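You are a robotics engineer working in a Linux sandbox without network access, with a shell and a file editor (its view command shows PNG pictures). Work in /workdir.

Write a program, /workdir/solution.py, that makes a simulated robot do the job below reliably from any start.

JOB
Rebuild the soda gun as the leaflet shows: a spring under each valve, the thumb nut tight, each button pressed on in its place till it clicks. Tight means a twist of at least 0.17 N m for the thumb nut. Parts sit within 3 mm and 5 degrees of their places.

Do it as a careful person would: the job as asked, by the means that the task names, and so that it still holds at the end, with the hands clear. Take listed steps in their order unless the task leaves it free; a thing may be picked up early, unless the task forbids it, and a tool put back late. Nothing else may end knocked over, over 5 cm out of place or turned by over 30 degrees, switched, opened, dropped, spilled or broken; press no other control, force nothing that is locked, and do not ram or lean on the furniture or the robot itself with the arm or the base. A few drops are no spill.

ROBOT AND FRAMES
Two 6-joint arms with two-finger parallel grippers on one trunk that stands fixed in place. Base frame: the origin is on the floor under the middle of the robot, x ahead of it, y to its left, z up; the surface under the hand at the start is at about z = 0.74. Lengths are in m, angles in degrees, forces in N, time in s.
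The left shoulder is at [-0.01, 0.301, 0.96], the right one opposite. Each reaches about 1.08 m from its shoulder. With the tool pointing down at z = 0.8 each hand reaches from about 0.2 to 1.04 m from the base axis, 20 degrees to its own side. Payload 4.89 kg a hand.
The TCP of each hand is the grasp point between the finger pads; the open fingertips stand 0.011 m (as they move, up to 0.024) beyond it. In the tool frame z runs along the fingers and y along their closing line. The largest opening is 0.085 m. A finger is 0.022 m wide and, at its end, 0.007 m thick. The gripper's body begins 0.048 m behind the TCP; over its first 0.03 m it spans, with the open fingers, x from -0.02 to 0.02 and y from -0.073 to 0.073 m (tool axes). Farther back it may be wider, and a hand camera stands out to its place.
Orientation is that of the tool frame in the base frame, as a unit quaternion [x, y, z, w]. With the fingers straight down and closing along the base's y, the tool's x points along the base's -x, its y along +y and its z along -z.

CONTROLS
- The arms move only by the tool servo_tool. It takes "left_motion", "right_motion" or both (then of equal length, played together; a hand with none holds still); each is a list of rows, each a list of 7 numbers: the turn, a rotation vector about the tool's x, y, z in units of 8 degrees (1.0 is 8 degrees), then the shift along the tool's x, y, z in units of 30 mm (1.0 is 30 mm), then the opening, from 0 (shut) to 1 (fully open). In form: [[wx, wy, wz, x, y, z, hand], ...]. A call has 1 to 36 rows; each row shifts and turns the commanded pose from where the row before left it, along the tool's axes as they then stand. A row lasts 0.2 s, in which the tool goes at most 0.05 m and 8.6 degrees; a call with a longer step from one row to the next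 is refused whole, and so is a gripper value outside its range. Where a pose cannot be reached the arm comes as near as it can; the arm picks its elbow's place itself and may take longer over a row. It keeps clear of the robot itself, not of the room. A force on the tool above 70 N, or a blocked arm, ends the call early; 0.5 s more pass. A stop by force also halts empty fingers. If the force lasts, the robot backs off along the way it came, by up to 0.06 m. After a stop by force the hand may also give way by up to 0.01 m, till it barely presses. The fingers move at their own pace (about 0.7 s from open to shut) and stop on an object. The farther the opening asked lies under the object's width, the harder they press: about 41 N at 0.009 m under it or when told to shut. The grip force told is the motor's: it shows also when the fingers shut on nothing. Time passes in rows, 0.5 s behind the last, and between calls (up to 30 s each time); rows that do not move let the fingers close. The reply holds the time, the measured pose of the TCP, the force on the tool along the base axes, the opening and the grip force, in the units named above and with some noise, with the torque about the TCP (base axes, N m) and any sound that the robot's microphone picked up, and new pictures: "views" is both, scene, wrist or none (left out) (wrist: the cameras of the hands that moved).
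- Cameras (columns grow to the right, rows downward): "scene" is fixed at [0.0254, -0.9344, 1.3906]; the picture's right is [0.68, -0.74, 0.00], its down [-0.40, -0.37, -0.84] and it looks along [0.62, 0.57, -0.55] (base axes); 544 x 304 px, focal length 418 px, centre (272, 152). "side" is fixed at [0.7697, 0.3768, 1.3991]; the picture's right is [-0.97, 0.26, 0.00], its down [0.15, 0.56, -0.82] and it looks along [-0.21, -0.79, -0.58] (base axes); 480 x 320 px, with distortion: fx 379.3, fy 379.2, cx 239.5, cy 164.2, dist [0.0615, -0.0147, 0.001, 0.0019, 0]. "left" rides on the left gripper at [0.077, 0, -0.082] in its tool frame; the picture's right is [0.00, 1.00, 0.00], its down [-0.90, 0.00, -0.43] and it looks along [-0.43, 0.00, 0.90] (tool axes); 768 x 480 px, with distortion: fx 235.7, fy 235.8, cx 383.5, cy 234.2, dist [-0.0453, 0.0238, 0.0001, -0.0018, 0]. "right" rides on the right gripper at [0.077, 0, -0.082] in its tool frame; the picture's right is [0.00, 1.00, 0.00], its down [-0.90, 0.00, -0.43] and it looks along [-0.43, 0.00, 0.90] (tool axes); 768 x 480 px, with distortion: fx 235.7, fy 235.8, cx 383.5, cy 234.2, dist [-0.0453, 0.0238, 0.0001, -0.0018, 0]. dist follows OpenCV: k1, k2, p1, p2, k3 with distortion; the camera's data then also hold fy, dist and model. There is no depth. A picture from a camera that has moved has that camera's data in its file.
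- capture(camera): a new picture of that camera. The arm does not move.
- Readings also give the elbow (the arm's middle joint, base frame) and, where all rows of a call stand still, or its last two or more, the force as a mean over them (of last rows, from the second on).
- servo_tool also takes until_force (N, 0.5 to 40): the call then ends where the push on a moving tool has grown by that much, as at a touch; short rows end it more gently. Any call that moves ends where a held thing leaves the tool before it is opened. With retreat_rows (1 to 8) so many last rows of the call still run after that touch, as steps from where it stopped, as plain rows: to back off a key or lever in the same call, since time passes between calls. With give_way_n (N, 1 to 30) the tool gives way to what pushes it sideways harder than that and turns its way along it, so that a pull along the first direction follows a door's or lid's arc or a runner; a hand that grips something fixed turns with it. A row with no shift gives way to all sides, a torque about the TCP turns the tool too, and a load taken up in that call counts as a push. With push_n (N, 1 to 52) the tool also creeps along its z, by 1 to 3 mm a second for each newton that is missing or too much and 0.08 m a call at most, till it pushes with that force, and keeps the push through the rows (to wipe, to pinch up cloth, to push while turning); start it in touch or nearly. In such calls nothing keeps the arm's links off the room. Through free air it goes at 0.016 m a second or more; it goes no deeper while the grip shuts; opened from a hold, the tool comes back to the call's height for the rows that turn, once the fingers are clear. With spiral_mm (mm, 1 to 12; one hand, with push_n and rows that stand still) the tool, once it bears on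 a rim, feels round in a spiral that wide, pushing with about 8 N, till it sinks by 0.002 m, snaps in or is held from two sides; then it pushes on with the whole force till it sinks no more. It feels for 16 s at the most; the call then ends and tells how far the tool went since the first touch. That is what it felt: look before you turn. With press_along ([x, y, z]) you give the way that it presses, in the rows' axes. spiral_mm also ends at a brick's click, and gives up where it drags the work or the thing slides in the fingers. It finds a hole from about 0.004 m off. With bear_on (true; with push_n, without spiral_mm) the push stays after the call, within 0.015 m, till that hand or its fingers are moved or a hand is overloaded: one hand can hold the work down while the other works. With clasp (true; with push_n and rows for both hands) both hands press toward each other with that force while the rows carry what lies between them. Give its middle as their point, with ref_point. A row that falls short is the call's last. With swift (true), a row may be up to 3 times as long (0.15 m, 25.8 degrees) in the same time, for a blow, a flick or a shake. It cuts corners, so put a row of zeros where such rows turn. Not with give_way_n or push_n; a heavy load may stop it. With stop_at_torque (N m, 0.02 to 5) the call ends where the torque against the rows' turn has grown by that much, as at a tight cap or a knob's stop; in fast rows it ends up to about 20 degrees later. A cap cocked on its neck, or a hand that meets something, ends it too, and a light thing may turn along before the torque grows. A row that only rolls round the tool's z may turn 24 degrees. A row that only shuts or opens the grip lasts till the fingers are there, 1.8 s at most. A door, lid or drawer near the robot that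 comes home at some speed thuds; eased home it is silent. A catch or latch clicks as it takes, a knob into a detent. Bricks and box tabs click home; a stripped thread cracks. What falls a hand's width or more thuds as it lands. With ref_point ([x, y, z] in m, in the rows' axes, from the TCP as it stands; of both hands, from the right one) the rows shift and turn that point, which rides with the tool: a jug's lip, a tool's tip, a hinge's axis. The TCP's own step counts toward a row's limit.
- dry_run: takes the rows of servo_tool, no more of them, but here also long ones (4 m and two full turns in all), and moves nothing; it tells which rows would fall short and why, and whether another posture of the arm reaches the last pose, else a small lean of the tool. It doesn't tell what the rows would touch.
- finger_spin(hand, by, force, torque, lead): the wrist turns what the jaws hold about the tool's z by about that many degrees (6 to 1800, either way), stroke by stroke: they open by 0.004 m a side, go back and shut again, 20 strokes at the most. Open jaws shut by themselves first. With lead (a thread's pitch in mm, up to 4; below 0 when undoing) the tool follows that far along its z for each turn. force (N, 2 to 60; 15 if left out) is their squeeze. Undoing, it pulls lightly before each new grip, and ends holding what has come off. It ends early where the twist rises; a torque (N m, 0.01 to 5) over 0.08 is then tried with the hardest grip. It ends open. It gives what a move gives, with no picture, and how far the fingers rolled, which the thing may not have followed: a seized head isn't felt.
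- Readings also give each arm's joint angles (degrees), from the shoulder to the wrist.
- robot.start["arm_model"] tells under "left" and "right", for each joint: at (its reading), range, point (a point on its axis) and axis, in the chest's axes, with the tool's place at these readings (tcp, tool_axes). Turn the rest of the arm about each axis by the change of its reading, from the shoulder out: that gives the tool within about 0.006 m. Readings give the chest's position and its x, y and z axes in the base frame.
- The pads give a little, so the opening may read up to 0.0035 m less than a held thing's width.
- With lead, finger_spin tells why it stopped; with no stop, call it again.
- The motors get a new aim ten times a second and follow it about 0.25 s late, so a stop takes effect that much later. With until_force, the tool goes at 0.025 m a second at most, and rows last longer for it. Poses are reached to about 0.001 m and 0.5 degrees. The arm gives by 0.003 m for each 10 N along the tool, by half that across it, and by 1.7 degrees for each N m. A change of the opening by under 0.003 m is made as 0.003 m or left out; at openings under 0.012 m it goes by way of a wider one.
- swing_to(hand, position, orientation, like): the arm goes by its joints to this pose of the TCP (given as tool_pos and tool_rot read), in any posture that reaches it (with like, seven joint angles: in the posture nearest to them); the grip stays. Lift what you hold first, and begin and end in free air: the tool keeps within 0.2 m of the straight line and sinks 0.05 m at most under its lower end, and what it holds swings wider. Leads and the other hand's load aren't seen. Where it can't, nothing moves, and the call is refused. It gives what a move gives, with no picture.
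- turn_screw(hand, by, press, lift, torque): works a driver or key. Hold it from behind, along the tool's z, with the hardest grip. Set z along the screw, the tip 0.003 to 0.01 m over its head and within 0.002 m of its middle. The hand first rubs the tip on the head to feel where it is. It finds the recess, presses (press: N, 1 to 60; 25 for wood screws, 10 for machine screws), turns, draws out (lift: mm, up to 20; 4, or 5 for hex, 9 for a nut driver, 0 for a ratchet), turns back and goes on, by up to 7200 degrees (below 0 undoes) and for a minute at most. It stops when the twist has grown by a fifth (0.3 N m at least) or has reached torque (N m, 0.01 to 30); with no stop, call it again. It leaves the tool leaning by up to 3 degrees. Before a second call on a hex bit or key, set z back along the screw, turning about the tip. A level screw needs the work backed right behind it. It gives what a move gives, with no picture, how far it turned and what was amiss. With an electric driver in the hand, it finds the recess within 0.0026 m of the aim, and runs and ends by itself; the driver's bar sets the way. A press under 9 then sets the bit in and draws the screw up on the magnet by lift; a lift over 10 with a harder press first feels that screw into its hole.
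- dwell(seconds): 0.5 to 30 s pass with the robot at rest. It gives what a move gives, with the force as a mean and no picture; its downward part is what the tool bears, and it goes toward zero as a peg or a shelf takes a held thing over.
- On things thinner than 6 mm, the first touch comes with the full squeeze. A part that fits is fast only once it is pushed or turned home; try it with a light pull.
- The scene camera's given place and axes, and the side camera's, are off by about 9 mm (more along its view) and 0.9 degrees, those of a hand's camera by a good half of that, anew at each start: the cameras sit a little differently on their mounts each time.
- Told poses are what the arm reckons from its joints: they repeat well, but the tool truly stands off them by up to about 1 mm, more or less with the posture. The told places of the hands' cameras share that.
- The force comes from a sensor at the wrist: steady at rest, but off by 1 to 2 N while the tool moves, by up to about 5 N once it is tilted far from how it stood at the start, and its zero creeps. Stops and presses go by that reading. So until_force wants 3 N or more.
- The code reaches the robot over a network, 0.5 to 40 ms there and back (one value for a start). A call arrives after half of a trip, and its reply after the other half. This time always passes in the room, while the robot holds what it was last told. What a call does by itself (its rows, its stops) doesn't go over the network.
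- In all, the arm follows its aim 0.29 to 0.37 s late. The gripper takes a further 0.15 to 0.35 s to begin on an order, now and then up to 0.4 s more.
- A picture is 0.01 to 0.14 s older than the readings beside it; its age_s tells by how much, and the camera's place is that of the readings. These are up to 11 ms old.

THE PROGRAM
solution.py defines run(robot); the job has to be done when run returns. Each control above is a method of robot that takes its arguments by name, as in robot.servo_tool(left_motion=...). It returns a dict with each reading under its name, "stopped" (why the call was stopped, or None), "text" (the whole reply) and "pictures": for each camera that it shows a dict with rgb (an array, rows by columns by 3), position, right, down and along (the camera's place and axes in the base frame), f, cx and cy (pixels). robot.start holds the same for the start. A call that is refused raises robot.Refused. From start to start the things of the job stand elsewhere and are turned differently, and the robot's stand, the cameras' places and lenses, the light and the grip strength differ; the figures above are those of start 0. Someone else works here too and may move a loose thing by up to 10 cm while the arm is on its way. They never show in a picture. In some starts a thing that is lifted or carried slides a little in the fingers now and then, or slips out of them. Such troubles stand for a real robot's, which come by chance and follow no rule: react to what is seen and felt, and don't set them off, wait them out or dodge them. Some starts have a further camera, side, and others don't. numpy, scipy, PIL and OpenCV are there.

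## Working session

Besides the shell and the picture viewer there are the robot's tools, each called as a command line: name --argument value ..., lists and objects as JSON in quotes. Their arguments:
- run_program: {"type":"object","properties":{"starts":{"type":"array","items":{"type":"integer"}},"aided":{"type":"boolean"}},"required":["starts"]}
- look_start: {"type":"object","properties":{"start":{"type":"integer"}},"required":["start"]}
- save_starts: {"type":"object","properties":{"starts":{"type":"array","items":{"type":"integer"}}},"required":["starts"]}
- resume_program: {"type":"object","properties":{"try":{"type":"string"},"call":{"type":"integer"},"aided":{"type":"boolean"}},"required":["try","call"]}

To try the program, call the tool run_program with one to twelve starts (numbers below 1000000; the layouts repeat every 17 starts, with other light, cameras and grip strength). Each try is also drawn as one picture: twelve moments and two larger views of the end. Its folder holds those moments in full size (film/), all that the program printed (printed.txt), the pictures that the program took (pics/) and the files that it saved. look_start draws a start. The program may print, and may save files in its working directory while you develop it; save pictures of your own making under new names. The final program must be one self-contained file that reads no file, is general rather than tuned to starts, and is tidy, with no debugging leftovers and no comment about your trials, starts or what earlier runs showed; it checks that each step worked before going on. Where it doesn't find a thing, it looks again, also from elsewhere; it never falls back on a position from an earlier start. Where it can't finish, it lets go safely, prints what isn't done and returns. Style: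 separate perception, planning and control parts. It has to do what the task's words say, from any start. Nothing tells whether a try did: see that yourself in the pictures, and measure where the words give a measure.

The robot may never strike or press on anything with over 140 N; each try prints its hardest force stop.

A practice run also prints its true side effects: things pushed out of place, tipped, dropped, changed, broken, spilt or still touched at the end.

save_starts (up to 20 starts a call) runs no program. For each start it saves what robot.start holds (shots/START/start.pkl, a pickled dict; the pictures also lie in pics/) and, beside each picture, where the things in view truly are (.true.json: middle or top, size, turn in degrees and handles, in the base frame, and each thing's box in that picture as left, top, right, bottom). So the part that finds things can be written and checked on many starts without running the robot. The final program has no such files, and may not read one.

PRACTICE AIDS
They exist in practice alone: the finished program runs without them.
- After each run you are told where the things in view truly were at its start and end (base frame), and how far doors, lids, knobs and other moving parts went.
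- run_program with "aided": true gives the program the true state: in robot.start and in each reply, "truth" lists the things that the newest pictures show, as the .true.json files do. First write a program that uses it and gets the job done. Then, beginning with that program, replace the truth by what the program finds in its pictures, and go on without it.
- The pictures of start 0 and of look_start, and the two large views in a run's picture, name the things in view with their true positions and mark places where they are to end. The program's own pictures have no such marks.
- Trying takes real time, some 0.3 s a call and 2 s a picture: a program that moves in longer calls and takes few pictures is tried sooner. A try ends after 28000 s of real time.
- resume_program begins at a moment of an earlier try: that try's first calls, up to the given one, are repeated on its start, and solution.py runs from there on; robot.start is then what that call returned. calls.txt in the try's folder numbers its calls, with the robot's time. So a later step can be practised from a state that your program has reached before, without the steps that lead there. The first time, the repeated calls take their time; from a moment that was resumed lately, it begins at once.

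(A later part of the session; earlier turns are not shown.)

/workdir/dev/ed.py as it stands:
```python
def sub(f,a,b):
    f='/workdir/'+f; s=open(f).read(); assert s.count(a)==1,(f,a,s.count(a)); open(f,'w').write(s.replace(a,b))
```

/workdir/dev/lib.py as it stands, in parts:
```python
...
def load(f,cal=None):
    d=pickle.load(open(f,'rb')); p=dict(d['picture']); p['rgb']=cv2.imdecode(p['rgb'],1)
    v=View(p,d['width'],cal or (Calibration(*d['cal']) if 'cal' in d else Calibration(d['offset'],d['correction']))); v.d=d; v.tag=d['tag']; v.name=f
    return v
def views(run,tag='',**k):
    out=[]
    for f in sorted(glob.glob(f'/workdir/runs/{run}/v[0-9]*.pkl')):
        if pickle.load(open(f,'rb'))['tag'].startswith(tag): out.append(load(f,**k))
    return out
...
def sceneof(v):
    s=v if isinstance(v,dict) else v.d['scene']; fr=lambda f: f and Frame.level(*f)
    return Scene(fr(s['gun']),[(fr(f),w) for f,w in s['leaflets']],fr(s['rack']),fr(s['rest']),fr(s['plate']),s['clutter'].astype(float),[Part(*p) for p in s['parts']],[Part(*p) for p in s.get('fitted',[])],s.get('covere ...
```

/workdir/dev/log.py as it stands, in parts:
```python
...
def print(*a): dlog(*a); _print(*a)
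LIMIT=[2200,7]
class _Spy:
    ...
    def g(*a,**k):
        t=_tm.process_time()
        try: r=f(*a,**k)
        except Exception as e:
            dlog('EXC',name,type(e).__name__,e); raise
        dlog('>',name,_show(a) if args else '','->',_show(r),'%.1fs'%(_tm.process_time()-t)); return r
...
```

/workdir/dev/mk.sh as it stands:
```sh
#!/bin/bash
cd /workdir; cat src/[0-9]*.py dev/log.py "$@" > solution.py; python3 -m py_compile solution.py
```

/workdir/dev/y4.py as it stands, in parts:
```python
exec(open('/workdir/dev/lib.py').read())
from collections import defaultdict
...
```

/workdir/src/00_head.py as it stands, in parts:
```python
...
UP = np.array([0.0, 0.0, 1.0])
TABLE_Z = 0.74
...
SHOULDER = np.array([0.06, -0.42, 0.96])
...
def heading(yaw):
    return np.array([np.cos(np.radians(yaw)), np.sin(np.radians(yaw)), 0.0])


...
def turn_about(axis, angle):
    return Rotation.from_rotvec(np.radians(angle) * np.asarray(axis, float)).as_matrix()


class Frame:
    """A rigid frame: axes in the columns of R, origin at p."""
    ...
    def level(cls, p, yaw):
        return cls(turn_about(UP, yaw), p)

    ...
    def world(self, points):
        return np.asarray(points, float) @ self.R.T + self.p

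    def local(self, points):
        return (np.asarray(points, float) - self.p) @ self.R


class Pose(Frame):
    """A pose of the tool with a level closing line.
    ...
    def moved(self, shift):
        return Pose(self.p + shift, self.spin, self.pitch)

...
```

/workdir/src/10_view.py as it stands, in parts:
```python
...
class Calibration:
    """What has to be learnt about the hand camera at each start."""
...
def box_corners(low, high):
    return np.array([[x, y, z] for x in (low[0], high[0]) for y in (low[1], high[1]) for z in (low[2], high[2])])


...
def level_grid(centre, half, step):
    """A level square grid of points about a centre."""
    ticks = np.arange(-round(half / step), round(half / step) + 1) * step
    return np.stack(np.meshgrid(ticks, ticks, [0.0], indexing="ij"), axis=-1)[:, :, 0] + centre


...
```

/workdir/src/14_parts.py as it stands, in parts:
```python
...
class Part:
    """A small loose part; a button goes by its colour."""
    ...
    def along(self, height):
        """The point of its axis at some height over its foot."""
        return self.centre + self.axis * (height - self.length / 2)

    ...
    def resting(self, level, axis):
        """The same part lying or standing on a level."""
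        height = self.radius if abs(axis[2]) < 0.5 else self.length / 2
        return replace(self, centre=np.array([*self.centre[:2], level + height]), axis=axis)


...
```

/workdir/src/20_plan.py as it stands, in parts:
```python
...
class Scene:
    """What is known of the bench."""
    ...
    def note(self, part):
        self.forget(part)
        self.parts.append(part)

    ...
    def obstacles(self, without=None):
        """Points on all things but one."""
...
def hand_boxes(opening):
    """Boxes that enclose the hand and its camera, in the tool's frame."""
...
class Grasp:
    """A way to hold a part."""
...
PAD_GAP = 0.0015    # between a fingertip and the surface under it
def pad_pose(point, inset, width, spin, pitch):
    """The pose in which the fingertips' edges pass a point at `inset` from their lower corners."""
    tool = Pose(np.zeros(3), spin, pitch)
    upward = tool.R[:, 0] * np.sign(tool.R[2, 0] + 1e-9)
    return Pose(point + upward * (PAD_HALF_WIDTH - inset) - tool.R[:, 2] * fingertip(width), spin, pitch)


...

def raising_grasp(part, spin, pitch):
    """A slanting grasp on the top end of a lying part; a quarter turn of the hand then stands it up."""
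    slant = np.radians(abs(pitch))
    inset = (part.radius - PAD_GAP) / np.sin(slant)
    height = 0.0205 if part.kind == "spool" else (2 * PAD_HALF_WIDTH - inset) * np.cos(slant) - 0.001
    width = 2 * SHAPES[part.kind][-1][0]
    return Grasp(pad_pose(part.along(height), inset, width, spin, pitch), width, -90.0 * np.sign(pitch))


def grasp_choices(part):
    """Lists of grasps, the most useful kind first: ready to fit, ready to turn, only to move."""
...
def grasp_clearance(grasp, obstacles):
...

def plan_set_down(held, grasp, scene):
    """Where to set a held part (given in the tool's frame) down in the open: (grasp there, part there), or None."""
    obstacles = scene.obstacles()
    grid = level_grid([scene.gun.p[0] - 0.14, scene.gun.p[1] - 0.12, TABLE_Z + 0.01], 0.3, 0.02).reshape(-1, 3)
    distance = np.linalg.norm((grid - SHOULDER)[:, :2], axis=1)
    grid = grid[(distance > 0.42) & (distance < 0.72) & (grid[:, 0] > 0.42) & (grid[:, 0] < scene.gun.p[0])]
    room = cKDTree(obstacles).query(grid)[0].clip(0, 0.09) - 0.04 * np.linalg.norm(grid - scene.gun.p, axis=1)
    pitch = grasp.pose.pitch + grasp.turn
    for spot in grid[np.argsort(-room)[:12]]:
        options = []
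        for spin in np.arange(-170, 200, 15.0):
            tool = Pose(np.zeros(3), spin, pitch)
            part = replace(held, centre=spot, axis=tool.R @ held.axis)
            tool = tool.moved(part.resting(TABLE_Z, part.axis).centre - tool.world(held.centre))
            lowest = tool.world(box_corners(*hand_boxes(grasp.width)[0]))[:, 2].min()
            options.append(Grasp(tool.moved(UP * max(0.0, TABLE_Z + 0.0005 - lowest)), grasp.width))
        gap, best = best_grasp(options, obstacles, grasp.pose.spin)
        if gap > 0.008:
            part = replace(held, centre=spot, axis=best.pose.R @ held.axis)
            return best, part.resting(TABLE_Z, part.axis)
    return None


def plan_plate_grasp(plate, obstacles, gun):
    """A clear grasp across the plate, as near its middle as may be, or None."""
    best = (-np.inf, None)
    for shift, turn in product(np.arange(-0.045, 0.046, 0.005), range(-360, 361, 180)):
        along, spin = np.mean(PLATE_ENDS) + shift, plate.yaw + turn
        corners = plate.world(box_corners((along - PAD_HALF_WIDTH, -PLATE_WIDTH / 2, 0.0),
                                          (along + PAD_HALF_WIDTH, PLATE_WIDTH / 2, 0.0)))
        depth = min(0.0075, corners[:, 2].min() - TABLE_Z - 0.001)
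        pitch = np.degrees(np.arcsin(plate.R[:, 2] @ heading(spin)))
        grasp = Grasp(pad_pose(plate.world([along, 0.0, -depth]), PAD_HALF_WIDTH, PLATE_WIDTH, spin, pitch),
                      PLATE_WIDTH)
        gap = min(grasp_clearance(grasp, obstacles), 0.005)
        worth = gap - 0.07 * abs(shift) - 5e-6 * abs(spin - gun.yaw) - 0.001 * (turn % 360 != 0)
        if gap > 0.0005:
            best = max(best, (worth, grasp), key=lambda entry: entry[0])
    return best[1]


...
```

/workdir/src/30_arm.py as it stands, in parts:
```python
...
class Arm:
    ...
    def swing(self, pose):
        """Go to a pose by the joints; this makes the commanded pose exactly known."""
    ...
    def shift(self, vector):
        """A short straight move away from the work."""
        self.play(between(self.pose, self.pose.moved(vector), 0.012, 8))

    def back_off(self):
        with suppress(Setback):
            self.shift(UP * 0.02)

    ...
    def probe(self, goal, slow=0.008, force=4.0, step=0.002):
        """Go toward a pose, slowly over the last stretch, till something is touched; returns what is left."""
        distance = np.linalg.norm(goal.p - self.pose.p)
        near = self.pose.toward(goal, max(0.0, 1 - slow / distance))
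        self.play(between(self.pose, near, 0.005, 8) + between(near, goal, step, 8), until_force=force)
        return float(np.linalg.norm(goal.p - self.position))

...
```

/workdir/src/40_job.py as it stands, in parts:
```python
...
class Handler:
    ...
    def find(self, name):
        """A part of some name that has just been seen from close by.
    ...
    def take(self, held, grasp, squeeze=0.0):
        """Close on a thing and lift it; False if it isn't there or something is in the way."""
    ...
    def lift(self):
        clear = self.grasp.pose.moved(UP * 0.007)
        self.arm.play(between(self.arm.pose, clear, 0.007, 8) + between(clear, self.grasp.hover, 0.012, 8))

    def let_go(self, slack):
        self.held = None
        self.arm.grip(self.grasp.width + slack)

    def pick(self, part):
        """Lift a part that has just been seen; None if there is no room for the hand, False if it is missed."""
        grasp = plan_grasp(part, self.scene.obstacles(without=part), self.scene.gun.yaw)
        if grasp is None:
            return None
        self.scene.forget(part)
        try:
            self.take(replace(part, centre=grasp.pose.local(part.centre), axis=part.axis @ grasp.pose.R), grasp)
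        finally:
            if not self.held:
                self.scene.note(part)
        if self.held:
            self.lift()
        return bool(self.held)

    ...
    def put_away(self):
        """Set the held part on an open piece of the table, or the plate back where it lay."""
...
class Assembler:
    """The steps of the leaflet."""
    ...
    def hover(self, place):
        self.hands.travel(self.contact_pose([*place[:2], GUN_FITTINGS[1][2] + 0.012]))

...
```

```bash
cd /workdir; cat src/30_arm.py; cat dev/lib.py
```

```text
# ======================================================================
# Control
# ======================================================================
class Unfinished(Exception):
    """The job cannot go on."""


class Setback(Exception):
    """A move went wrong; the step can be tried again."""


class Arm:
    """The right arm: keeps track of the commanded pose and turns poses into servo rows."""

    def __init__(self, robot):
        self.robot, self.reading = robot, robot.start
        self.calibration = Calibration()
        self.opening = MAX_OPENING
        self.holding = False
        self.clicks = 0         # how often a catch was heard to take
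        self.popped = False     # whether one was heard to let go
        self.adopt_measured_pose()

    position = property(lambda self: np.array(self.reading["right_tool_pos"]))
    width = property(lambda self: self.reading["right_width"])
    stopped = property(lambda self: self.reading["stopped"])

    def listen(self, reply):
        heard = str(reply.get("heard"))
        self.clicks += "snap" in heard or "click" in heard
        self.popped |= "pop" in heard
        return reply

    def adopt_measured_pose(self):
        """Take the measured pose for the commanded one, after the robot has moved the latter by itself."""
        self.commanded = Frame(Rotation.from_quat(self.reading["right_tool_rot"]).as_matrix(), self.position)
        joints, (_, closing, along) = self.reading["right_joint angles"], self.commanded.R.T
        spin = joints[0] - joints[-1] + wrap(bearing(closing) - 90 - joints[0] + joints[-1])
        self.pose = Pose(self.position, spin, np.degrees(np.arctan2(-along @ heading(spin), -along[2])))
        self.exact = False

    def swing(self, pose):
        """Go to a pose by the joints; this makes the commanded pose exactly known."""
        try:
            self.reading = self.listen(self.robot.swing_to(
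                hand="right", position=pose.p.tolist(), orientation=Rotation.from_matrix(pose.R).as_quat().tolist(),
                like=self.reading["right_joint angles"]))
        except self.robot.Refused:
            return self.adopt_measured_pose()
        self.pose = self.commanded = pose
        self.exact = True
        if self.stopped:
            self.adopt_measured_pose()
        self.check_hold()

    def play(self, poses, **options):
        """Go through poses, one to a row; False if the move was stopped."""
        if self.commanded is not self.pose:
            poses = [self.pose] + poses
        for first in range(0, len(poses), 36):
            path = [self.commanded] + poses[first:first + 36]
            rows = [[*(Rotation.from_matrix(a.R.T @ b.R).as_rotvec(degrees=True) / 8).tolist(),
                     *(a.local(b.p) / 0.03).tolist(), self.opening / MAX_OPENING] for a, b in zip(path, path[1:])]
            self.reading = self.listen(self.robot.servo_tool(right_motion=rows, **options))
            self.pose = self.commanded = path[-1]
            if self.stopped:
                self.adopt_measured_pose()
                break
        self.check_hold()
        return not self.stopped

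    def check_hold(self):
        if self.holding and self.width < self.opening + 0.0035:
            self.holding = False
            raise Setback("the held thing has left the fingers")

    def follow(self, waypoints):
        """Go through free air along straight lines, and come to rest."""
        poses = []
        for start, end in zip([self.pose] + waypoints, waypoints):
            leg = between(start, end, 0.04 if np.linalg.norm((end.p - start.p)[:2]) > 0.06 else 0.025, 8)
            poses += leg + leg[-1:]
        goal = waypoints[-1]
        if not self.play(poses + [goal]):
            raise Setback("the arm was stopped on its way")
        miss = np.linalg.norm(self.position - goal.p)
        if miss > 0.012:
            self.adopt_measured_pose()
            raise Setback("the arm fell short")
        if miss > 0.0015 or not self.exact:
            self.swing(goal)

    def shift(self, vector):
        """A short straight move away from the work."""
        self.play(between(self.pose, self.pose.moved(vector), 0.012, 8))

    def back_off(self):
        with suppress(Setback):
            self.shift(UP * 0.02)

    def rise_to(self, z):
        if self.pose.p[2] < z:
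            self.shift(UP * (z - self.pose.p[2]))

    def probe(self, goal, slow=0.008, force=4.0, step=0.002):
        """Go toward a pose, slowly over the last stretch, till something is touched; returns what is left."""
        distance = np.linalg.norm(goal.p - self.pose.p)
        near = self.pose.toward(goal, max(0.0, 1 - slow / distance))
        self.play(between(self.pose, near, 0.005, 8) + between(near, goal, step, 8), until_force=force)
        return float(np.linalg.norm(goal.p - self.position))

    def feel_for_hole(self, millimetres):
        self.play([self.pose] * 2, push_n=4, spiral_mm=millimetres)
        self.adopt_measured_pose()

    def grip(self, opening):
        self.opening, self.holding = opening, False
        self.play([self.pose])
        return self.width

    def screw(self, by, torque):
        """Turn a held nut stroke by stroke; True if the twist stopped it. The fingers end open."""
        self.holding = False
        self.reading = self.robot.finger_spin(hand="right", by=by, force=15, torque=torque, lead=np.sign(by) * 1.0)
        self.opening = self.width
        self.adopt_measured_pose()
        return bool(self.stopped)

    def look(self):
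        picture = self.listen(self.robot.capture(camera="right"))["pictures"]["right"]
        return View(picture, self.width, self.calibration)
import glob,os,sys,pickle,json
exec(''.join(open(f).read() for f in sorted(glob.glob('/workdir/src/[0-9]*.py'))))
np.set_printoptions(precision=4,suppress=True,linewidth=200)
def startview(s,side='right'):
    d=pickle.load(open(f'/workdir/shots/{s}/start.pkl','rb'))
    return View(d['pictures'][side],0.085,Calibration())
def truth(s):
    th={}
    for f in glob.glob(f'/workdir/shots/{s%17}/pics/*.true.json'):
        for t in json.load(open(f))['things']: th[(t['name'],tuple(t['centre']))]=t
    return [th[k] for k in sorted(th)]
def disp(im,g=0.7): return (255*(np.clip(im,0,255)/255.)**g).astype(np.uint8)[...,::-1].copy()
def tile(ims,cols,f):
    h=max(i.shape[0] for i in ims); w=max(i.shape[1] for i in ims)
    ims=[cv2.copyMakeBorder(i if i.ndim==3 else cv2.cvtColor(i,cv2.COLOR_GRAY2BGR),0,h-i.shape[0]+2,0,w-i.shape[1]+2,0) for i in ims]
    while len(ims)%cols: ims.append(ims[0]*0)
    cv2.imwrite(f,np.vstack([np.hstack(ims[i:i+cols]) for i in range(0,len(ims),cols)]))
def load(f,cal=None):
    d=pickle.load(open(f,'rb')); p=dict(d['picture']); p['rgb']=cv2.imdecode(p['rgb'],1)
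    v=View(p,d['width'],cal or (Calibration(*d['cal']) if 'cal' in d else Calibration(d['offset'],d['correction']))); v.d=d; v.tag=d['tag']; v.name=f
    return v
def views(run,tag='',**k):
    out=[]
    for f in sorted(glob.glob(f'/workdir/runs/{run}/v[0-9]*.pkl')):
        if pickle.load(open(f,'rb'))['tag'].startswith(tag): out.append(load(f,**k))
    return out
def crop(v,p,half=50,scale=3,g=0.7):
    u=np.round(v.project(np.array(p,float))).astype(int); im=cv2.copyMakeBorder(disp(v.rgb,g),400,400,400,400,0)
    u=np.clip(u,-300,[1060,780])+400
    return cv2.resize(im[u[1]-half:u[1]+half,u[0]-half:u[0]+half][::-1,::-1],None,fx=scale,fy=scale,interpolation=cv2.INTER_CUBIC)
RUNS=sorted(r for r in os.listdir('/workdir/runs') if r.startswith(('013','014')))
def calviews(run,tag):
    off,c,gp,gy=pickle.load(open(f'/workdir/runs/{run}/cal2.pkl','rb'))
    cal=Calibration(off,c); gun=Frame.level(gp,gy)
    cal.white=white_balance(views(run,'cal',cal=cal)[:1],gun)
    return views(run,tag,cal=cal),gun
def runtruth(run):
    out=[]
    for f in sorted(glob.glob(f'/workdir/runs/{run}/v[0-9]*.pkl')):
        for t in pickle.load(open(f,'rb')).get('truth') or []:
            if not any(o['name']==t['name'] and np.linalg.norm(np.array(o['centre'])-t['centre'])<0.006 for o in out): out.append(t)
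    return out
def runscene(run):
    lf,rk,pl=pickle.load(open(f'/workdir/runs/{run}/scene.pkl','rb'))
    return [(Frame.level(p,y),w) for p,y,w in lf],Frame.level(*rk),Frame.level(*pl)
NAME={'valve spring':'spring','valve spool':'spool','thumb nut':'nut'}
def tname(t): return NAME.get(t['name'],t['name'].split()[0])
def sceneof(v):
    s=v if isinstance(v,dict) else v.d['scene']; fr=lambda f: f and Frame.level(*f)
    return Scene(fr(s['gun']),[(fr(f),w) for f,w in s['leaflets']],fr(s['rack']),fr(s['rest']),fr(s['plate']),s['clutter'].astype(float),[Part(*p) for p in s['parts']],[Part(*p) for p in s.get('fitted',[])],s.get('covered',False))
```

```bash
cd /workdir; grep -A12 'plan_grasp.*p50 w0.006' runs/028_start5101/log.txt runs/028_start5103/log.txt -h | cut -c1-250; ls runs/028_start5105 | grep -v '^v0'; ls runs/028_start5105/film; grep -n '^24[3-6]' runs/028_start5105/calls.txt | cut -c1-400
```

```text
> plan_grasp  -> Grasp([ 0.6609 -0.1106  0.7654] s91 p50 w0.006 turn-90) 0.0s
  #180 servo11  t384.3 p[0.6607, -0.0891, 0.7954] F[-1.0, 1.1, 0.9] w0.0180 f0 
  #181 servo8 {'until_force': 4.0} t386.6 p[0.6606, -0.1113, 0.7654] F[-1.1, 1.5, 0.7] w0.0180 f0 
  #182 servo1  t388.1 p[0.6606, -0.1114, 0.7653] F[-1.0, 1.2, 0.8] w0.0060 f41 
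  #183 servo4  t389.5 p[0.6599, -0.0897, 0.7951] F[-0.6, 0.7, 0.4] w0.0000 f24 
EXC pick Setback the held thing has left the fingers
EXC fit Setback the held thing has left the fingers
  #184 servo2  t390.1 p[0.6601, -0.0896, 0.7971] F[-1.0, 1.5, 0.3] w0.0000 f34 {'stopped': 'stopped in row 1 (right hand): the held thing left the tool; the commanded pose is now the measured one'}
  #185 servo3  t391.4 p[0.6602, -0.0896, 0.8168] F[-1.0, 1.3, 0.2] w0.0000 f34 
  #186 servo33  t399.2 p[0.6901, -0.2864, 0.8771] F[0.6, 0.1, 0.2] w0.0579 f0 
  #187 swing  t400.1 p[0.6901, -0.2864, 0.8772] F[0.5, 0.3, 0.4] w0.0579 f0 
  #188 look check_bores
> bore_signs  -> (0.8930447, 2.6364143) 0.0s
--
> plan_grasp  -> Grasp([ 0.6679 -0.6222  0.7654] s-94 p50 w0.006 turn-90) 0.0s
  #259 servo18  t560.8 p[0.6666, -0.6436, 0.7946] F[1.3, 0.0, 0.6] w0.0177 f0 
  #260 servo8 {'until_force': 4.0} t563.1 p[0.6681, -0.6216, 0.7651] F[1.0, -0.1, 0.6] w0.0177 f0 
  #261 servo1  t564.5 p[0.6681, -0.6216, 0.7651] F[1.1, 0.0, 0.5] w0.0060 f40 
  #262 servo4  t566.0 p[0.6666, -0.6426, 0.7949] F[0.9, 0.2, 0.3] w0.0060 f40 
> pick (., spool[ 0.6694 -0.6006  0.746 ] axis[-0.07 -1.    0.  ] 0.67) -> True 0.1s
  #263 servo14  t569.6 p[0.6614, -0.5804, 0.805] F[-0.4, 0.4, 0.9] w0.0060 f41 
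  #264 servo9 {'until_force': 4.0} t572.4 p[0.6614, -0.5807, 0.7751] F[-0.1, 0.3, 1.8] w0.0060 f40 {'stopped': "stopped in row 9 (right hand): the force on the tool changed by as much as was asked; the commanded pose now lies on the row's line, as fa
  #265 servo2  t574.1 p[0.6614, -0.5807, 0.7752] F[-0.2, 0.3, 1.4] w0.0180 f0 
  #266 servo4  t575.6 p[0.6534, -0.5642, 0.8085] F[-0.3, 0.5, 0.7] w0.0180 f0 
> put_away (.) -> None 0.2s
  #267 servo14  t579.1 p[0.6703, -0.6751, 0.8066] F[0.8, 0.4, 1.0] w0.0240 f0 
  #268 swing  t580.0 p[0.6703, -0.6751, 0.8068] F[0.7, 0.7, 1.0] w0.0240 f0 
--
> plan_grasp  -> Grasp([ 0.615  -0.591   0.7654] s-80 p50 w0.006 turn-90) 0.0s
  #243 servo28  t518.0 p[0.6189, -0.6119, 0.7954] F[1.0, 0.9, 0.2] w0.0184 f0 
  #244 servo8 {'until_force': 4.0} t520.3 p[0.6142, -0.5904, 0.7657] F[1.0, 0.0, -0.1] w0.0184 f0 
  #245 servo1  t521.5 p[0.6142, -0.5904, 0.7657] F[1.0, 0.1, 0.1] w0.0061 f24 
  #246 servo4  t522.9 p[0.6186, -0.6115, 0.7955] F[0.8, 0.6, -0.6] w0.0061 f24 
> pick (., spool[ 0.6113 -0.5697  0.746 ] axis[ 0.17 -0.98  0.  ] 0.66) -> True 0.1s
  #247 servo14  t526.4 p[0.6014, -0.5501, 0.8056] F[-0.2, -0.8, 0.3] w0.0061 f25 
  #248 servo9 {'until_force': 4.0} t529.0 p[0.6017, -0.5509, 0.7756] F[0.0, -0.6, 0.9] w0.0061 f25 {'stopped': "stopped in row 9 (right hand): the force on the tool changed by as much as was asked; the commanded pose now lies on the row's line, as fa
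  #249 servo2  t530.0 p[0.6017, -0.551, 0.7756] F[0.0, -0.8, 0.8] w0.0180 f0 
  #250 servo4  t531.4 p[0.5937, -0.5344, 0.8091] F[0.3, -1.4, -0.3] w0.0180 f0 
> put_away (.) -> None 0.2s
  #251 servo14  t534.9 p[0.6099, -0.6447, 0.8068] F[-0.1, -0.4, 0.3] w0.0241 f0 
  #252 swing  t535.7 p[0.6105, -0.6457, 0.8073] F[-0.3, -0.3, 0.0] w0.0241 f0 
calls.txt
film
film.png
log.txt
pics
printed.txt
solution.py
00_0s.png
01_38s.png
02_104s.png
03_136s.png
04_193s.png
05_272s.png
06_383s.png
07_552s.png
08_770s.png
09_902s.png
10_1063s.png
11_1216s.png
243:243 543.7 s servo_tool
244:244 545.0 s servo_tool
245:245 546.7 s servo_tool
246:246 548.0 s servo_tool
```

```bash
cd /workdir; cat > dev/y1.py <<'E'
exec(open('/workdir/dev/lib.py').read())
vs=views('028_start5105','inspect spool 0.6506')
v=vs[-1]; sc=sceneof(v)
part=[p for p in sc.parts if np.linalg.norm(p.centre[:2]-[0.6506,-0.44])<0.01][0]
print(part, len(sc.clutter))
ob=sc.obstacles(without=part)
for yaw in range(-180,180,15):
    p=replace(part,axis=heading(yaw))
    print(yaw,[(round(g.pose.spin),g.pose.pitch,round(grasp_clearance(g,ob),4)) for g in next(grasp_choices(p))])
E
python3 dev/y1.py
```

```text
Part(name='spool', centre=array([ 0.6506, -0.4398,  0.746 ]), axis=array([ 0.9397, -0.342 , -0.    ]), score=0.6692898843259554) 1607
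-180 [(-180, 50.0, 0.02), (180, 50.0, -inf), (0, -40.0, 0.02), (360, -40.0, -inf)]
-165 [(-165, 50.0, 0.02), (195, 50.0, -inf), (15, -40.0, 0.02), (375, -40.0, -inf)]
-150 [(-150, 50.0, 0.02), (210, 50.0, -inf), (30, -40.0, 0.02), (390, -40.0, -inf)]
-135 [(-135, 50.0, 0.02), (225, 50.0, -inf), (45, -40.0, 0.02), (405, -40.0, -inf)]
-120 [(-120, 50.0, 0.02), (240, 50.0, -inf), (60, -40.0, 0.0125), (420, -40.0, -inf)]
-105 [(-105, 50.0, 0.02), (255, 50.0, -inf), (75, -40.0, 0.0162), (435, -40.0, -inf)]
-90 [(-90, 50.0, 0.02), (270, 50.0, -inf), (90, -40.0, 0.02), (450, -40.0, -inf)]
-75 [(-75, 50.0, 0.02), (285, 50.0, -inf), (105, -40.0, 0.02), (465, -40.0, -inf)]
-60 [(-60, 50.0, 0.02), (300, 50.0, -inf), (120, -40.0, 0.02), (480, -40.0, -inf)]
-45 [(-45, 50.0, 0.02), (315, 50.0, -inf), (135, -40.0, 0.02), (495, -40.0, -inf)]
-30 [(-30, 50.0, -0.0026), (330, 50.0, -inf), (150, -40.0, -inf), (510, -40.0, -inf)]
-15 [(-15, 50.0, -0.0039), (345, 50.0, -inf), (165, -40.0, -inf), (525, -40.0, -inf)]
0 [(0, 50.0, -0.0184), (360, 50.0, -inf), (-180, -40.0, -inf), (180, -40.0, -inf)]
15 [(15, 50.0, -0.0196), (375, 50.0, -inf), (-165, -40.0, -0.0165), (195, -40.0, -inf)]
30 [(30, 50.0, -0.0178), (390, 50.0, -inf), (-150, -40.0, -0.0169), (210, -40.0, -inf)]
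45 [(45, 50.0, -0.009), (405, 50.0, -inf), (-135, -40.0, -0.0131), (225, -40.0, -inf)]
60 [(60, 50.0, -0.0004), (420, 50.0, -inf), (-120, -40.0, -0.0007), (240, -40.0, -inf)]
75 [(75, 50.0, 0.0198), (435, 50.0, -inf), (-105, -40.0, 0.011), (255, -40.0, -inf)]
90 [(90, 50.0, 0.02), (450, 50.0, -inf), (-90, -40.0, 0.0111), (270, -40.0, -inf)]
105 [(105, 50.0, 0.02), (465, 50.0, -inf), (-75, -40.0, 0.011), (285, -40.0, -inf)]
120 [(120, 50.0, 0.02), (480, 50.0, -inf), (-60, -40.0, 0.0142), (300, -40.0, -inf)]
135 [(135, 50.0, 0.02), (495, 50.0, -inf), (-45, -40.0, 0.02), (315, -40.0, -inf)]
150 [(150, 50.0, 0.02), (510, 50.0, -inf), (-30, -40.0, 0.02), (330, -40.0, -inf)]
165 [(165, 50.0, -inf), (525, 50.0, -inf), (-15, -40.0, 0.02), (345, -40.0, -inf)]
```

```bash
cd /workdir; cat dev/x4.py | head -60; cat src/14_parts.py | sed -n 1,110p
```

```text
def _run(robot):
    LIMIT[:]=[3000,12]
    arm=Arm(robot); arm.opening=0.0; arm.swing(Pose(arm.pose.p,-90))
    def tr(tag):
        r=robot.capture(camera='right')
        print(tag,[(t['name'][:6],t['centre'],{k:v for k,v in t.items() if k not in('name','centre','box','size')}) for t in r.get('truth') or [] if t['name'].startswith(('red','yell'))])
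    P={'red':[0.7546,-0.3447],'yellow':[0.7546,-0.3189]}
    tr('start')
    for n in P:
        arm.opening=0.022; arm.follow([Pose([*P[n],0.9],-90)]); arm.grip(0.022)
        arm.probe(Pose([*P[n],0.8655],-90),slow=0.0); arm.grip(0.0); out=[]
        for k in range(12):
            p=arm.pose.moved(UP*0.0008); arm.play([p,p,p]); r=arm.reading
            out.append('%.4f %.1f %s'%(arm.position[2],r['right_wrist_force'][2],r.get('heard') or ''))
        print(n,'pull',' | '.join(out)); tr(n)
        out=[]
        for k in range(20):
            p=arm.pose.moved(-UP*0.0008); arm.play([p,p,p]); r=arm.reading
            out.append('%.4f %.1f %s'%(arm.position[2],r['right_wrist_force'][2],r.get('heard') or ''))
        print(n,'push',' | '.join(out))
        arm.shift(UP*0.004); arm.grip(0.021); arm.rise_to(0.9); tr(n)


# The match below which something is no part of a kind, and the one above which it surely is.
SCORE_RANGE = {"spring": (0.42, 0.58), "spool": (0.5, 0.62), "nut": (0.56, 0.76), "button": (0.6, 0.76),
               "white": (0.46, 0.66)}


@dataclass(eq=False)
class Part:
    """A small loose part; a button goes by its colour."""
    name: str
    centre: np.ndarray
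    axis: np.ndarray = field(default_factory=UP.copy)    # from its foot to its top
    score: float = 0.0

    kind = property(lambda self: "button" if self.name in BUTTONS else self.name)
    length = property(lambda self: SHAPES[self.kind][-1][2])
    body = property(lambda self: max(SHAPES[self.kind]))
    radius = property(lambda self: self.body[0])
    lying = property(lambda self: abs(self.axis[2]) < 0.5)
    upright = property(lambda self: self.axis[2] > 0.5)

    @property
    def doubt(self):
        """From 0 for a sure find to 1 for one that barely counts."""
        least, sure = SCORE_RANGE.get(self.name, SCORE_RANGE[self.kind])
        return (sure - self.score) / (sure - least)

    def along(self, height):
        """The point of its axis at some height over its foot."""
        return self.centre + self.axis * (height - self.length / 2)

    def circle(self, radius, height, count=24):
        across = unit(np.cross(self.axis, [0.6, 0.7, 0.4]))
        angles = np.linspace(0, 2 * np.pi, count, endpoint=False)[:, None]
        return self.along(height) + radius * (np.cos(angles) * across + np.sin(angles) * np.cross(self.axis, across))

    def resting(self, level, axis):
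        """The same part lying or standing on a level."""
        height = self.radius if abs(axis[2]) < 0.5 else self.length / 2
        return replace(self, centre=np.array([*self.centre[:2], level + height]), axis=axis)


def edge_field(layers):
    """Oriented edge strength that saturates at 1, as the three entries of a structure tensor."""
    across, down = ([cv2.Sobel(layer, -1, *order, scale=1 / 8) for layer in layers] for order in ((1, 0), (0, 1)))
    tensor = np.dstack([sum(a * a for a in across), sum(d * d for d in down),
                        2 ** 0.5 * sum(a * d for a, d in zip(across, down))])
    power = tensor[..., 0] + tensor[..., 1] + 1e-12
    slope = np.sqrt(power)
    slope = (slope - 2 * np.percentile(slope[::3, ::3], 30)).clip(0)
    return (tensor * (slope / (slope + 0.025) / power)[..., None]).astype(np.float32)


def draw_part(view, part, origin, size):
    """A shaded sketch of a part and its silhouette, in a square patch of a picture."""
    canvas, silhouette = np.zeros((2, 4 * size, 4 * size), np.uint8)

    def pixels(points):
        return np.round(16 * ((view.project(points) - origin + 0.5) * 4 - 0.5)).astype(np.int32)

    def fill(image, shade, radius, *heights):
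        points = np.vstack([part.circle(radius, height) for height in heights])
        cv2.fillConvexPoly(image, cv2.convexHull(pixels(points)), shade, shift=4)

    def line(shade, width, points):
        width = max(1, round(4 * width * view.scale(part.centre)))
        cv2.polylines(canvas, [pixels(points)], False, shade, width, shift=4)

    sight = view.camera.p - part.centre
    top_first = sight @ part.axis > 0
    for radius, low, high in SHAPES[part.kind][::1 if top_first else -1]:
        fill(silhouette, 255, radius, low, high)
        if part.kind == "spring":
            for height in np.linspace(low + 0.0005, high - 0.0005, 5):
                line(130, 0.0011, part.circle(radius - 0.0006, height)[np.r_[0:24, 0]])
            continue
        end = high if top_first else low
        fill(canvas, 60, radius, low, high)
        for height in SPOOL_RINGS if part.kind == "spool" and low == 0 else ():
            ring = part.circle(radius, height)
            ring = np.roll(ring, 12 - np.argmax(ring @ sight), axis=0)
            line(0, 0.001, ring[6:19])
        fill(canvas, 90, radius, end)
        if part.kind == "button" and not top_first:
            fill(canvas, 65, 0.005, end)
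        if part.kind == "nut" or part.kind == "button" and not top_first:
            fill(canvas, 0, 0.0032, end)
    sketch, silhouette = (cv2.resize(image, (size, size), interpolation=cv2.INTER_AREA).astype(np.float32) / 255
                          for image in (canvas, silhouette))
    return cv2.GaussianBlur(sketch, (0, 0), 1.1), silhouette


def match_part(view, part, shifts):
    """How well a part's edges explain a picture (0 to 1), for each of a grid of shifts."""
    scale = view.scale(part.centre)
    half, reach = int(0.027 * scale) + 4, int(1.6 * np.abs(shifts).max() * scale) + 3
    middle = view.project(part.centre)
    origin = np.round(middle) - half
    sketch, silhouette = draw_part(view, part, origin, 2 * half + 1)
    template = edge_field([sketch])
    window = (ndi.distance_transform_edt(silhouette < 0.5) < 0.003 * scale + 1.5).astype(np.float32)
    cut = np.float32([[1, 0, reach - origin[0]], [0, 1, reach - origin[1]]])
    patch = cv2.warpAffine(view.edges, cut, (2 * (half + reach) + 1,) * 2, flags=cv2.INTER_NEAREST)
    energy = np.sum(template ** 2)
    overlap = cv2.matchTemplate(patch, template, cv2.TM_CCORR)
    present = cv2.matchTemplate(np.sum(patch ** 2, axis=2), window, cv2.TM_CCORR).clip(0)
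    score = overlap / np.sqrt(energy * (present + 0.1 * energy))
    pixels = view.project(part.centre + shifts) - middle + reach
    return ndi.map_coordinates(score, [pixels[..., 1], pixels[..., 0]], order=3, mode="nearest")
```

```bash
cd /workdir; cat > /tmp/e.py <<'E'
exec(open('/workdir/dev/ed.py').read())
s=open('src/20_plan.py').read()
a=s.index('def plan_set_down'); b=s.index('def plan_plate_grasp')
s=s[:a]+'''def easy_to_take(part, obstacles):
    """Whether there is room for the most useful kind of grasp, also if the part turns a little as it is let go."""
    ways = (replace(part, axis=turn_about(UP, angle) @ part.axis) for angle in (0, 20, -20))
    return all(any(grasp_clearance(grasp, obstacles) > 0.005 for grasp in next(grasp_choices(way))) for way in ways)


def plan_set_down(held, grasp, scene):
    """Where to set a held part (given in the tool's frame) down in the open: (grasp there, part there), or None."""
    obstacles = scene.obstacles()
    grid = level_grid([scene.gun.p[0] - 0.14, scene.gun.p[1] - 0.12, TABLE_Z + 0.01], 0.3, 0.02).reshape(-1, 3)
    distance = np.linalg.norm((grid - SHOULDER)[:, :2], axis=1)
    grid = grid[(distance > 0.42) & (distance < 0.72) & (grid[:, 0] > 0.42) & (grid[:, 0] < scene.gun.p[0])]
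    room = cKDTree(obstacles).query(grid)[0].clip(0, 0.09) - 0.04 * np.linalg.norm(grid - scene.gun.p, axis=1)
    spins = sorted(np.arange(-170, 200, 15.0), key=lambda spin: abs(spin - grasp.pose.spin))
    second_best = None
    for spot, spin in product(grid[np.argsort(-room)[:12]], spins):
        tool = Pose(np.zeros(3), spin, grasp.pose.pitch + grasp.turn)
        part = replace(held, centre=spot).resting(TABLE_Z, tool.R @ held.axis)
        tool = tool.moved(part.centre - tool.world(held.centre))
        lowest = tool.world(box_corners(*hand_boxes(grasp.width)[0]))[:, 2].min()
        there = Grasp(tool.moved(UP * max(0.0, TABLE_Z + 0.0005 - lowest)), grasp.width)
        if grasp_clearance(there, obstacles) > 0.008:
            if easy_to_take(part, obstacles):
                return there, part
            second_best = second_best or (there, part)
    return second_best


'''+s[b:]
open('src/20_plan.py','w').write(s)
sub('src/40_job.py','''            self.take(replace(part, centre=grasp.pose.local(part.centre), axis=part.axis @ grasp.pose.R), grasp)
        finally:
            if not self.held:
                self.scene.note(part)
        if self.held:
            self.lift()
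        return bool(self.held)''','''            if self.take(replace(part, centre=grasp.pose.local(part.centre), axis=part.axis @ grasp.pose.R), grasp):
                self.lift()
        finally:
            if not self.arm.holding:
                self.scene.note(part)
        return self.arm.holding''')
E
python3 /tmp/e.py; cat dev/x2.py | head -50
```

```text
def _run(robot):
    LIMIT[:]=[2200,12]
    A=Assembler(robot); H=A.hands; arm=A.arm; rng=np.random.default_rng(2)
    keep=[('spring',0),('spring',1),('spool',0),('spool',1),('plate',None),('red',0),('white',1)]
    A.todo=list(keep)
    inject={('spring',0):['here'],('spring',1):['gun'],('spool',0):['here'],('spool',1):['gun'],('plate',None):['here'],('red',0):['here'],('white',1):['gun']}
    state={'rough':0}
    cb=Assembler.check_bores
    def check(self,name):
        before=list(self.todo); self.todo=self.todo+[(name,k) for k in range(2,6)]
        v=cb(self,name); dlog('BORES empty',[s for s in self.todo if s[0]==name]); self.todo=[s for s in self.todo if s in keep]; return v
    Assembler.check_bores=check
    hv=Assembler.hover
    def hover(self,place):
        q=inject.get(self.todo[0])
        if q:
            how=q.pop()
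            if how=='gun':
                p=self.contact_pose([-0.012,0.003,0.024]); H.travel(p)
            else: arm.shift(UP*0.02+(heading(arm.pose.spin)*0.025 if self.todo[0][0]=='plate' else 0))
            o=arm.opening; w=arm.width; arm.holding=False; arm.opening=w+0.015; arm.play([arm.pose.moved(UP*0.004*k) for k in range(1,5)])
            arm.opening=o; arm.holding=True; state['rough']=how=='here'; dlog('INJECTED',how,self.todo[0]); arm.play([arm.pose]*4)
        hv(self,place)
    Assembler.hover=hover
    gc=grasp_choices
    def choices(part):
        if state['rough'] and not part.upright:
            state['rough']=0; y=bearing(part.axis); off=rng.choice([30,45,60]); pitch,aside=[(0,0.006),(30,0),(0,0),(-15,-0.006)][rng.integers(4)]
            dlog('ROUGH',off,pitch,aside); yield [rough_grasp(part,wrap(y+off+k),pitch,aside) for k in (0,180)]
        yield from gc(part)
    globals()['grasp_choices']=choices
    fe=Handler.find
    def find(self,name):
        if state.get('only')!=name and name in('spring','spool'):
            state['only']=name
        return fe(self,name)
    ex=Handler.explore
    # hide all but two springs and two spools from the search, so that the dropped one has to be found
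    def explore(self):
        if self.scene: return
        ex(self); hid=[]
        for n in ('spring','spool'):
            ps=sorted([p for p in self.scene.parts if p.name==n and p.doubt<0.8 and p.upright],key=lambda p:np.linalg.norm(p.centre-self.scene.gun.p+[0.15,0,0]))
            hid+=[p.centre for p in ps[2:]]+[p.centre for p in self.scene.parts if p.name==n and not p.upright]
        self.troubles+=hid*5
    Handler.explore=explore
    while A.todo:
        try: A.work()
        except Unfinished as e: print('UNFINISHED',A.todo.pop(0),e); H.surveys=min(H.surveys,6)
```

```bash
cd /workdir; cat > dev/x5.py <<'E'

def _restore(robot,f):
    d=_pk.load(open(f,'rb')); A=Assembler(robot); H=A.hands; arm=A.arm
    arm.calibration=Calibration(*d['cal']); s=d['scene']; fr=lambda f: f and Frame.level(*f)
    H.scene=Scene(fr(s['gun']),[(fr(f),w) for f,w in s['leaflets']],fr(s['rack']),fr(s['rest']),fr(s['plate']),s['clutter'].astype(float),[Part(*p) for p in s['parts']],[Part(*p) for p in s.get('fitted',[])],s.get('covered',False))
    arm.opening=arm.width; arm.swing(Pose(arm.pose.p,arm.pose.spin,round(arm.pose.pitch)))
    return A,H,arm
def _run(robot):
    LIMIT[:]=[3000,12]
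    A,H,arm=_restore(robot,'/workdir/runs/028_start5105/v0233.pkl'); sc=H.scene
    def truth():
        r=robot.capture(camera='right')
        return [t for t in r.get('truth') or [] if t['name']=='valve spool' and t['centre'][2]<0.81 and t['centre'][1]<-0.3]
    def body(part,spin,pitch):
        inset=(part.radius-PAD_GAP)/np.sin(np.radians(abs(pitch)))
        return Grasp(pad_pose(part.along(0.007),inset,0.012,spin,pitch),0.012,-90.0*np.sign(pitch))
    stem=raising_grasp
    for k,kind in enumerate('bbbbbsssssbbbB'):
        globals()['raising_grasp']=stem if kind=='s' else body
        try:
            part=H.find('spool'); 
            if not H.pick(part): print(k,kind,'not picked'); continue
            g=H.grasp
            if not g.turn:
                print(k,kind,'plain'); H.put_away(); continue
            arm.shift(UP*0.02); print(k,kind,g.pose.pitch,'part',part.centre,'hand',arm.position,truth())
            if kind=='B':
                H.put_away(); part=H.find('spool'); print('stood',part.centre,part.axis); break
            arm.probe(g.pose.moved(UP*0.0005)); H.let_go(0.012); arm.shift(g.hover.p-g.pose.p); sc.note(part)
        except Setback as e:
            print(k,kind,'LOST',e); H.held=None; arm.back_off()
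E
dev/mk.sh dev/x5.py
```

```text
(no output)
```

resume_program --try "028_start5105" --call 230 --aided true

```text
start 5105: the program ran to its end; ended at 1121 s after 284 calls; force stops 0; side effects: none; picture: runs/029_start5105/film.png
truly, at the start (base frame, m): valve spring middle [0.715, -0.115, 0.748], turned 137.0 degrees; valve spool middle [0.5, -0.267, 0.754], turned -75.0 degrees; valve spring middle [0.495, -0.169, 0.748], turned -39.0 degrees; valve spool middle [0.795, -0.491, 0.754], turned -174.0 degrees; valve spring middle [0.659, -0.036, 0.748], turned -133.0 degrees; valve spool middle [0.706, -0.386, 0.754], turned -110.0 degrees; valve spring middle [0.669, -0.481, 0.748], turned 97.0 degrees; valve spool middle [0.88, -0.185, 0.754], turned 175.0 degrees; valve spring middle [0.695, -0.422, 0.748], turned 59.0 degrees; valve spool middle [0.583, -0.374, 0.754], turned -104.0 degrees; valve spring middle [0.565, -0.136, 0.748], turned 131.0 degrees; valve spool middle [0.544, -0.503, 0.754], turned -51.0 degrees; button plate middle [0.835, -0.105, 0.756], turned -9.0 degrees; thumb nut middle [0.839, -0.526, 0.748], turned -138.0 degrees; white push button middle [0.881, -0.421, 0.747], turned -108.0 degrees; yellow push button middle [0.862, -0.263, 0.747], turned -24.0 degrees
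truly, at the end (base frame, m): valve spring middle [0.776, -0.193, 0.805], turned -155.0 degrees; valve spool middle [0.805, -0.245, 0.827], turned -74.0 degrees; valve spring middle [0.804, -0.245, 0.805], turned -42.0 degrees; valve spool middle [0.776, -0.22, 0.827], turned -173.0 degrees; valve spring middle [0.776, -0.218, 0.805], turned -135.0 degrees; valve spool middle [0.776, -0.245, 0.827], turned -61.0 degrees; valve spring middle [0.804, -0.193, 0.805], turned 108.0 degrees; valve spool middle [0.65, -0.439, 0.754], turned 179.0 degrees; valve spring middle [0.777, -0.244, 0.805], turned 40.0 degrees; valve spool middle [0.804, -0.193, 0.827], turned -104.0 degrees; valve spring middle [0.804, -0.219, 0.805], turned -159.0 degrees; valve spool middle [0.805, -0.218, 0.827], turned -52.0 degrees; button plate middle [0.835, -0.105, 0.756], turned -9.0 degrees; thumb nut middle [0.839, -0.526, 0.748], turned -138.0 degrees; white push button middle [0.881, -0.421, 0.747], turned -108.0 degrees; yellow push button middle [0.862, -0.263, 0.747], turned -24.0 degrees
4.0, 'tilt': 90, 'foot_top_z': [0.788, 0.805]}]
3 b 50.0 part [ 0.6505 -0.4418  0.746 ] hand [ 0.6746 -0.4575  0.8159] [{'name': 'valve spool', 'centre': [0.668, -0.452, 0.796], 'size': [0.012, 0.012, 0.028], 'yaw': -124.0, 'tilt': 90, 'foot_top_z': [0.788, 0.805]}]
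4 b 50.0 part [ 0.651 -0.442  0.746] hand [ 0.6741 -0.4579  0.8161] [{'name': 'valve spool', 'centre': [0.668, -0.453, 0.796], 'size': [0.012, 0.012, 0.028], 'yaw': -124.0, 'tilt': 90, 'foot_top_z': [0.788, 0.805]}]
5 s 50.0 part [ 0.6509 -0.4429  0.746 ] hand [ 0.6859 -0.4663  0.8154] [{'name': 'valve spool', 'centre': [0.668, -0.453, 0.796], 'size': [0.012, 0.012, 0.028], 'yaw': -124.0, 'tilt': 91, 'foot_top_z': [0.787, 0.804]}]
6 s 50.0 part [ 0.6517 -0.4434  0.746 ] hand [ 0.6872 -0.4667  0.8154] [{'name': 'valve spool', 'centre': [0.67, -0.454, 0.796], 'size': [0.012, 0.012, 0.028], 'yaw': -126.0, 'tilt': 90, 'foot_top_z': [0.787, 0.804]}]
7 s 50.0 part [ 0.6517 -0.4434  0.746 ] hand [ 0.6853 -0.4688  0.8155] [{'name': 'valve spool', 'centre': [0.669, -0.455, 0.796], 'size': [0.012, 0.012, 0.028], 'yaw': -126.0, 'tilt': 90, 'foot_top_z': [0.787, 0.804]}]
8 s 50.0 part [ 0.6514 -0.4435  0.746 ] hand [ 0.6845 -0.4684  0.8152] [{'name': 'valve spool', 'centre': [0.668, -0.455, 0.795], 'size': [0.012, 0.012, 0.028], 'yaw': -127.0, 'tilt': 90, 'foot_top_z': [0.787, 0.804]}]
9 s 50.0 part [ 0.6516 -0.4434  0.746 ] hand [ 0.6854 -0.4689  0.8153] [{'name': 'valve spool', 'centre': [0.668, -0.455, 0.796], 'size': [0.012, 0.012, 0.028], 'yaw': -127.0, 'tilt': 90, 'foot_top_z': [0.788, 0.804]}]
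10 b 50.0 part [ 0.6521 -0.4434  0.746 ] hand [ 0.6752 -0.4607  0.8155] [{'name': 'valve spool', 'centre': [0.669, -0.455, 0.796], 'size': [0.012, 0.012, 0.028], 'yaw': -127.0, 'tilt': 90, 'foot_top_z': [0.788, 0.804]}]
11 b 50.0 part [ 0.6519 -0.4433  0.746 ] hand [ 0.6747 -0.4598  0.8153] [{'name': 'valve spool', 'centre': [0.668, -0.454, 0.796], 'size': [0.012, 0.012, 0.028], 'yaw': -127.0, 'tilt': 90, 'foot_top_z': [0.788, 0.805]}]
12 b 50.0 part [ 0.6515 -0.4433  0.746 ] hand [ 0.6747 -0.46    0.8155] [{'name': 'valve spool', 'centre': [0.668, -0.454, 0.796], 'size': [0.012, 0.012, 0.028], 'yaw': -127.0, 'tilt': 90, 'foot_top_z': [0.788, 0.805]}]
13 B 50.0 part [ 0.6512 -0.4426  0.746 ] hand [ 0.6743 -0.4598  0.8157] [{'name': 'valve spool', 'centre': [0.668, -0.454, 0.796], 'size': [0.012, 0.012, 0.028], 'yaw': -127.0, 'tilt': 90, 'foot_top_z': [0.788, 0.805]}]
stood [ 0.6504 -0.4399  0.754 ] [0. 0. 1.]
```

```bash
cd /workdir; cut -c1-200 runs/029_start5105/printed.txt | head -6; grep -c LOST runs/029_start5105/printed.txt; tail -22 runs/029_start5105/log.txt | cut -c1-220
```

```text
0 b 50.0 part [ 0.6506 -0.4399  0.746 ] hand [ 0.6745 -0.4564  0.8162] [{'name': 'valve spool', 'centre': [0.668, -0.451, 0.796], 'size': [0.012, 0.012, 0.028], 'yaw': -124.0, 'tilt': 90, 'foot_top_z'
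1 b 50.0 part [ 0.6509 -0.4404  0.746 ] hand [ 0.6742 -0.4566  0.8161] [{'name': 'valve spool', 'centre': [0.668, -0.452, 0.797], 'size': [0.012, 0.012, 0.028], 'yaw': -124.0, 'tilt': 90, 'foot_top_z'
2 b 50.0 part [ 0.6507 -0.4415  0.746 ] hand [ 0.6738 -0.457   0.8158] [{'name': 'valve spool', 'centre': [0.668, -0.452, 0.797], 'size': [0.012, 0.012, 0.028], 'yaw': -124.0, 'tilt': 90, 'foot_top_z'
3 b 50.0 part [ 0.6505 -0.4418  0.746 ] hand [ 0.6746 -0.4575  0.8159] [{'name': 'valve spool', 'centre': [0.668, -0.452, 0.796], 'size': [0.012, 0.012, 0.028], 'yaw': -124.0, 'tilt': 90, 'foot_top_z'
4 b 50.0 part [ 0.651 -0.442  0.746] hand [ 0.6741 -0.4579  0.8161] [{'name': 'valve spool', 'centre': [0.668, -0.453, 0.796], 'size': [0.012, 0.012, 0.028], 'yaw': -124.0, 'tilt': 90, 'foot_top_z': [
5 s 50.0 part [ 0.6509 -0.4429  0.746 ] hand [ 0.6859 -0.4663  0.8154] [{'name': 'valve spool', 'centre': [0.668, -0.453, 0.796], 'size': [0.012, 0.012, 0.028], 'yaw': -124.0, 'tilt': 91, 'foot_top_z'
0
> pick (., spool[ 0.6512 -0.4426  0.746 ] axis[ 0.8 -0.6  0. ] 0.68) -> True 0.2s
  #268 servo2  t1090.9 p[0.6743, -0.4598, 0.8157] F[0.0, 0.5, -0.9] w0.0120 f42 
13 B 50.0 part [ 0.6512 -0.4426  0.746 ] hand [ 0.6743 -0.4598  0.8157] [{'name': 'valve spool', 'centre': [0.668, -0.454, 0.796], 'size': [0.012, 0.012, 0.028], 'yaw': -127.0, 'tilt': 90, 'foot_top_z': [0.788, 0.805]}]
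  #270 servo14  t1094.7 p[0.634, -0.4283, 0.7961] F[0.3, -0.5, -0.4] w0.0120 f42 
  #271 servo9 {'until_force': 4.0} t1097.3 p[0.6345, -0.4283, 0.7662] F[0.2, -0.7, 0.1] w0.0120 f43 {'stopped': "stopped in row 9 (right hand): the force on the tool changed by as much as was asked; the commanded pose no
  #272 servo2  t1098.8 p[0.6345, -0.4284, 0.7662] F[0.1, -0.5, -0.1] w0.0237 f0 
  #273 servo4  t1100.3 p[0.6194, -0.4182, 0.7997] F[0.5, -0.6, -0.3] w0.0237 f0 
> put_away (.) -> None 0.2s
  #274 servo17  t1104.5 p[0.6502, -0.517, 0.8073] F[-0.3, 0.3, 0.4] w0.0237 f0 
  #275 swing  t1105.5 p[0.6502, -0.517, 0.8073] F[-0.2, 0.1, 0.3] w0.0237 f0 
  #276 look inspect spool 0.6506 -0.4398 0.7540
  #277 servo14  t1109.8 p[0.6367, -0.44, 0.807] F[-0.6, 0.2, -0.2] w0.0237 f0 
  #278 look inspect spool 0.6506 -0.4398 0.7540
  #279 servo14  t1113.5 p[0.6504, -0.4536, 0.8074] F[-0.6, -0.5, -0.1] w0.0237 f0 
  #280 look inspect spool 0.6506 -0.4398 0.7540
  #281 servo14  t1117.2 p[0.6633, -0.44, 0.8069] F[0.4, 0.4, 0.3] w0.0237 f0 
  #282 look inspect spool 0.6506 -0.4398 0.7540
  #283 servo14  t1120.8 p[0.6504, -0.4267, 0.807] F[0.1, 0.8, 0.3] w0.0237 f0 
  #284 look inspect spool 0.6506 -0.4398 0.7540
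> inspect (., spool[ 0.6506 -0.4398  0.754 ] 0.68) -> spool[ 0.6504 -0.4399  0.754 ] 0.69 4.4s
stood [ 0.6504 -0.4399  0.754 ] [0. 0. 1.]
END calls 284 clock 1121 real 1201 cpu 87
```

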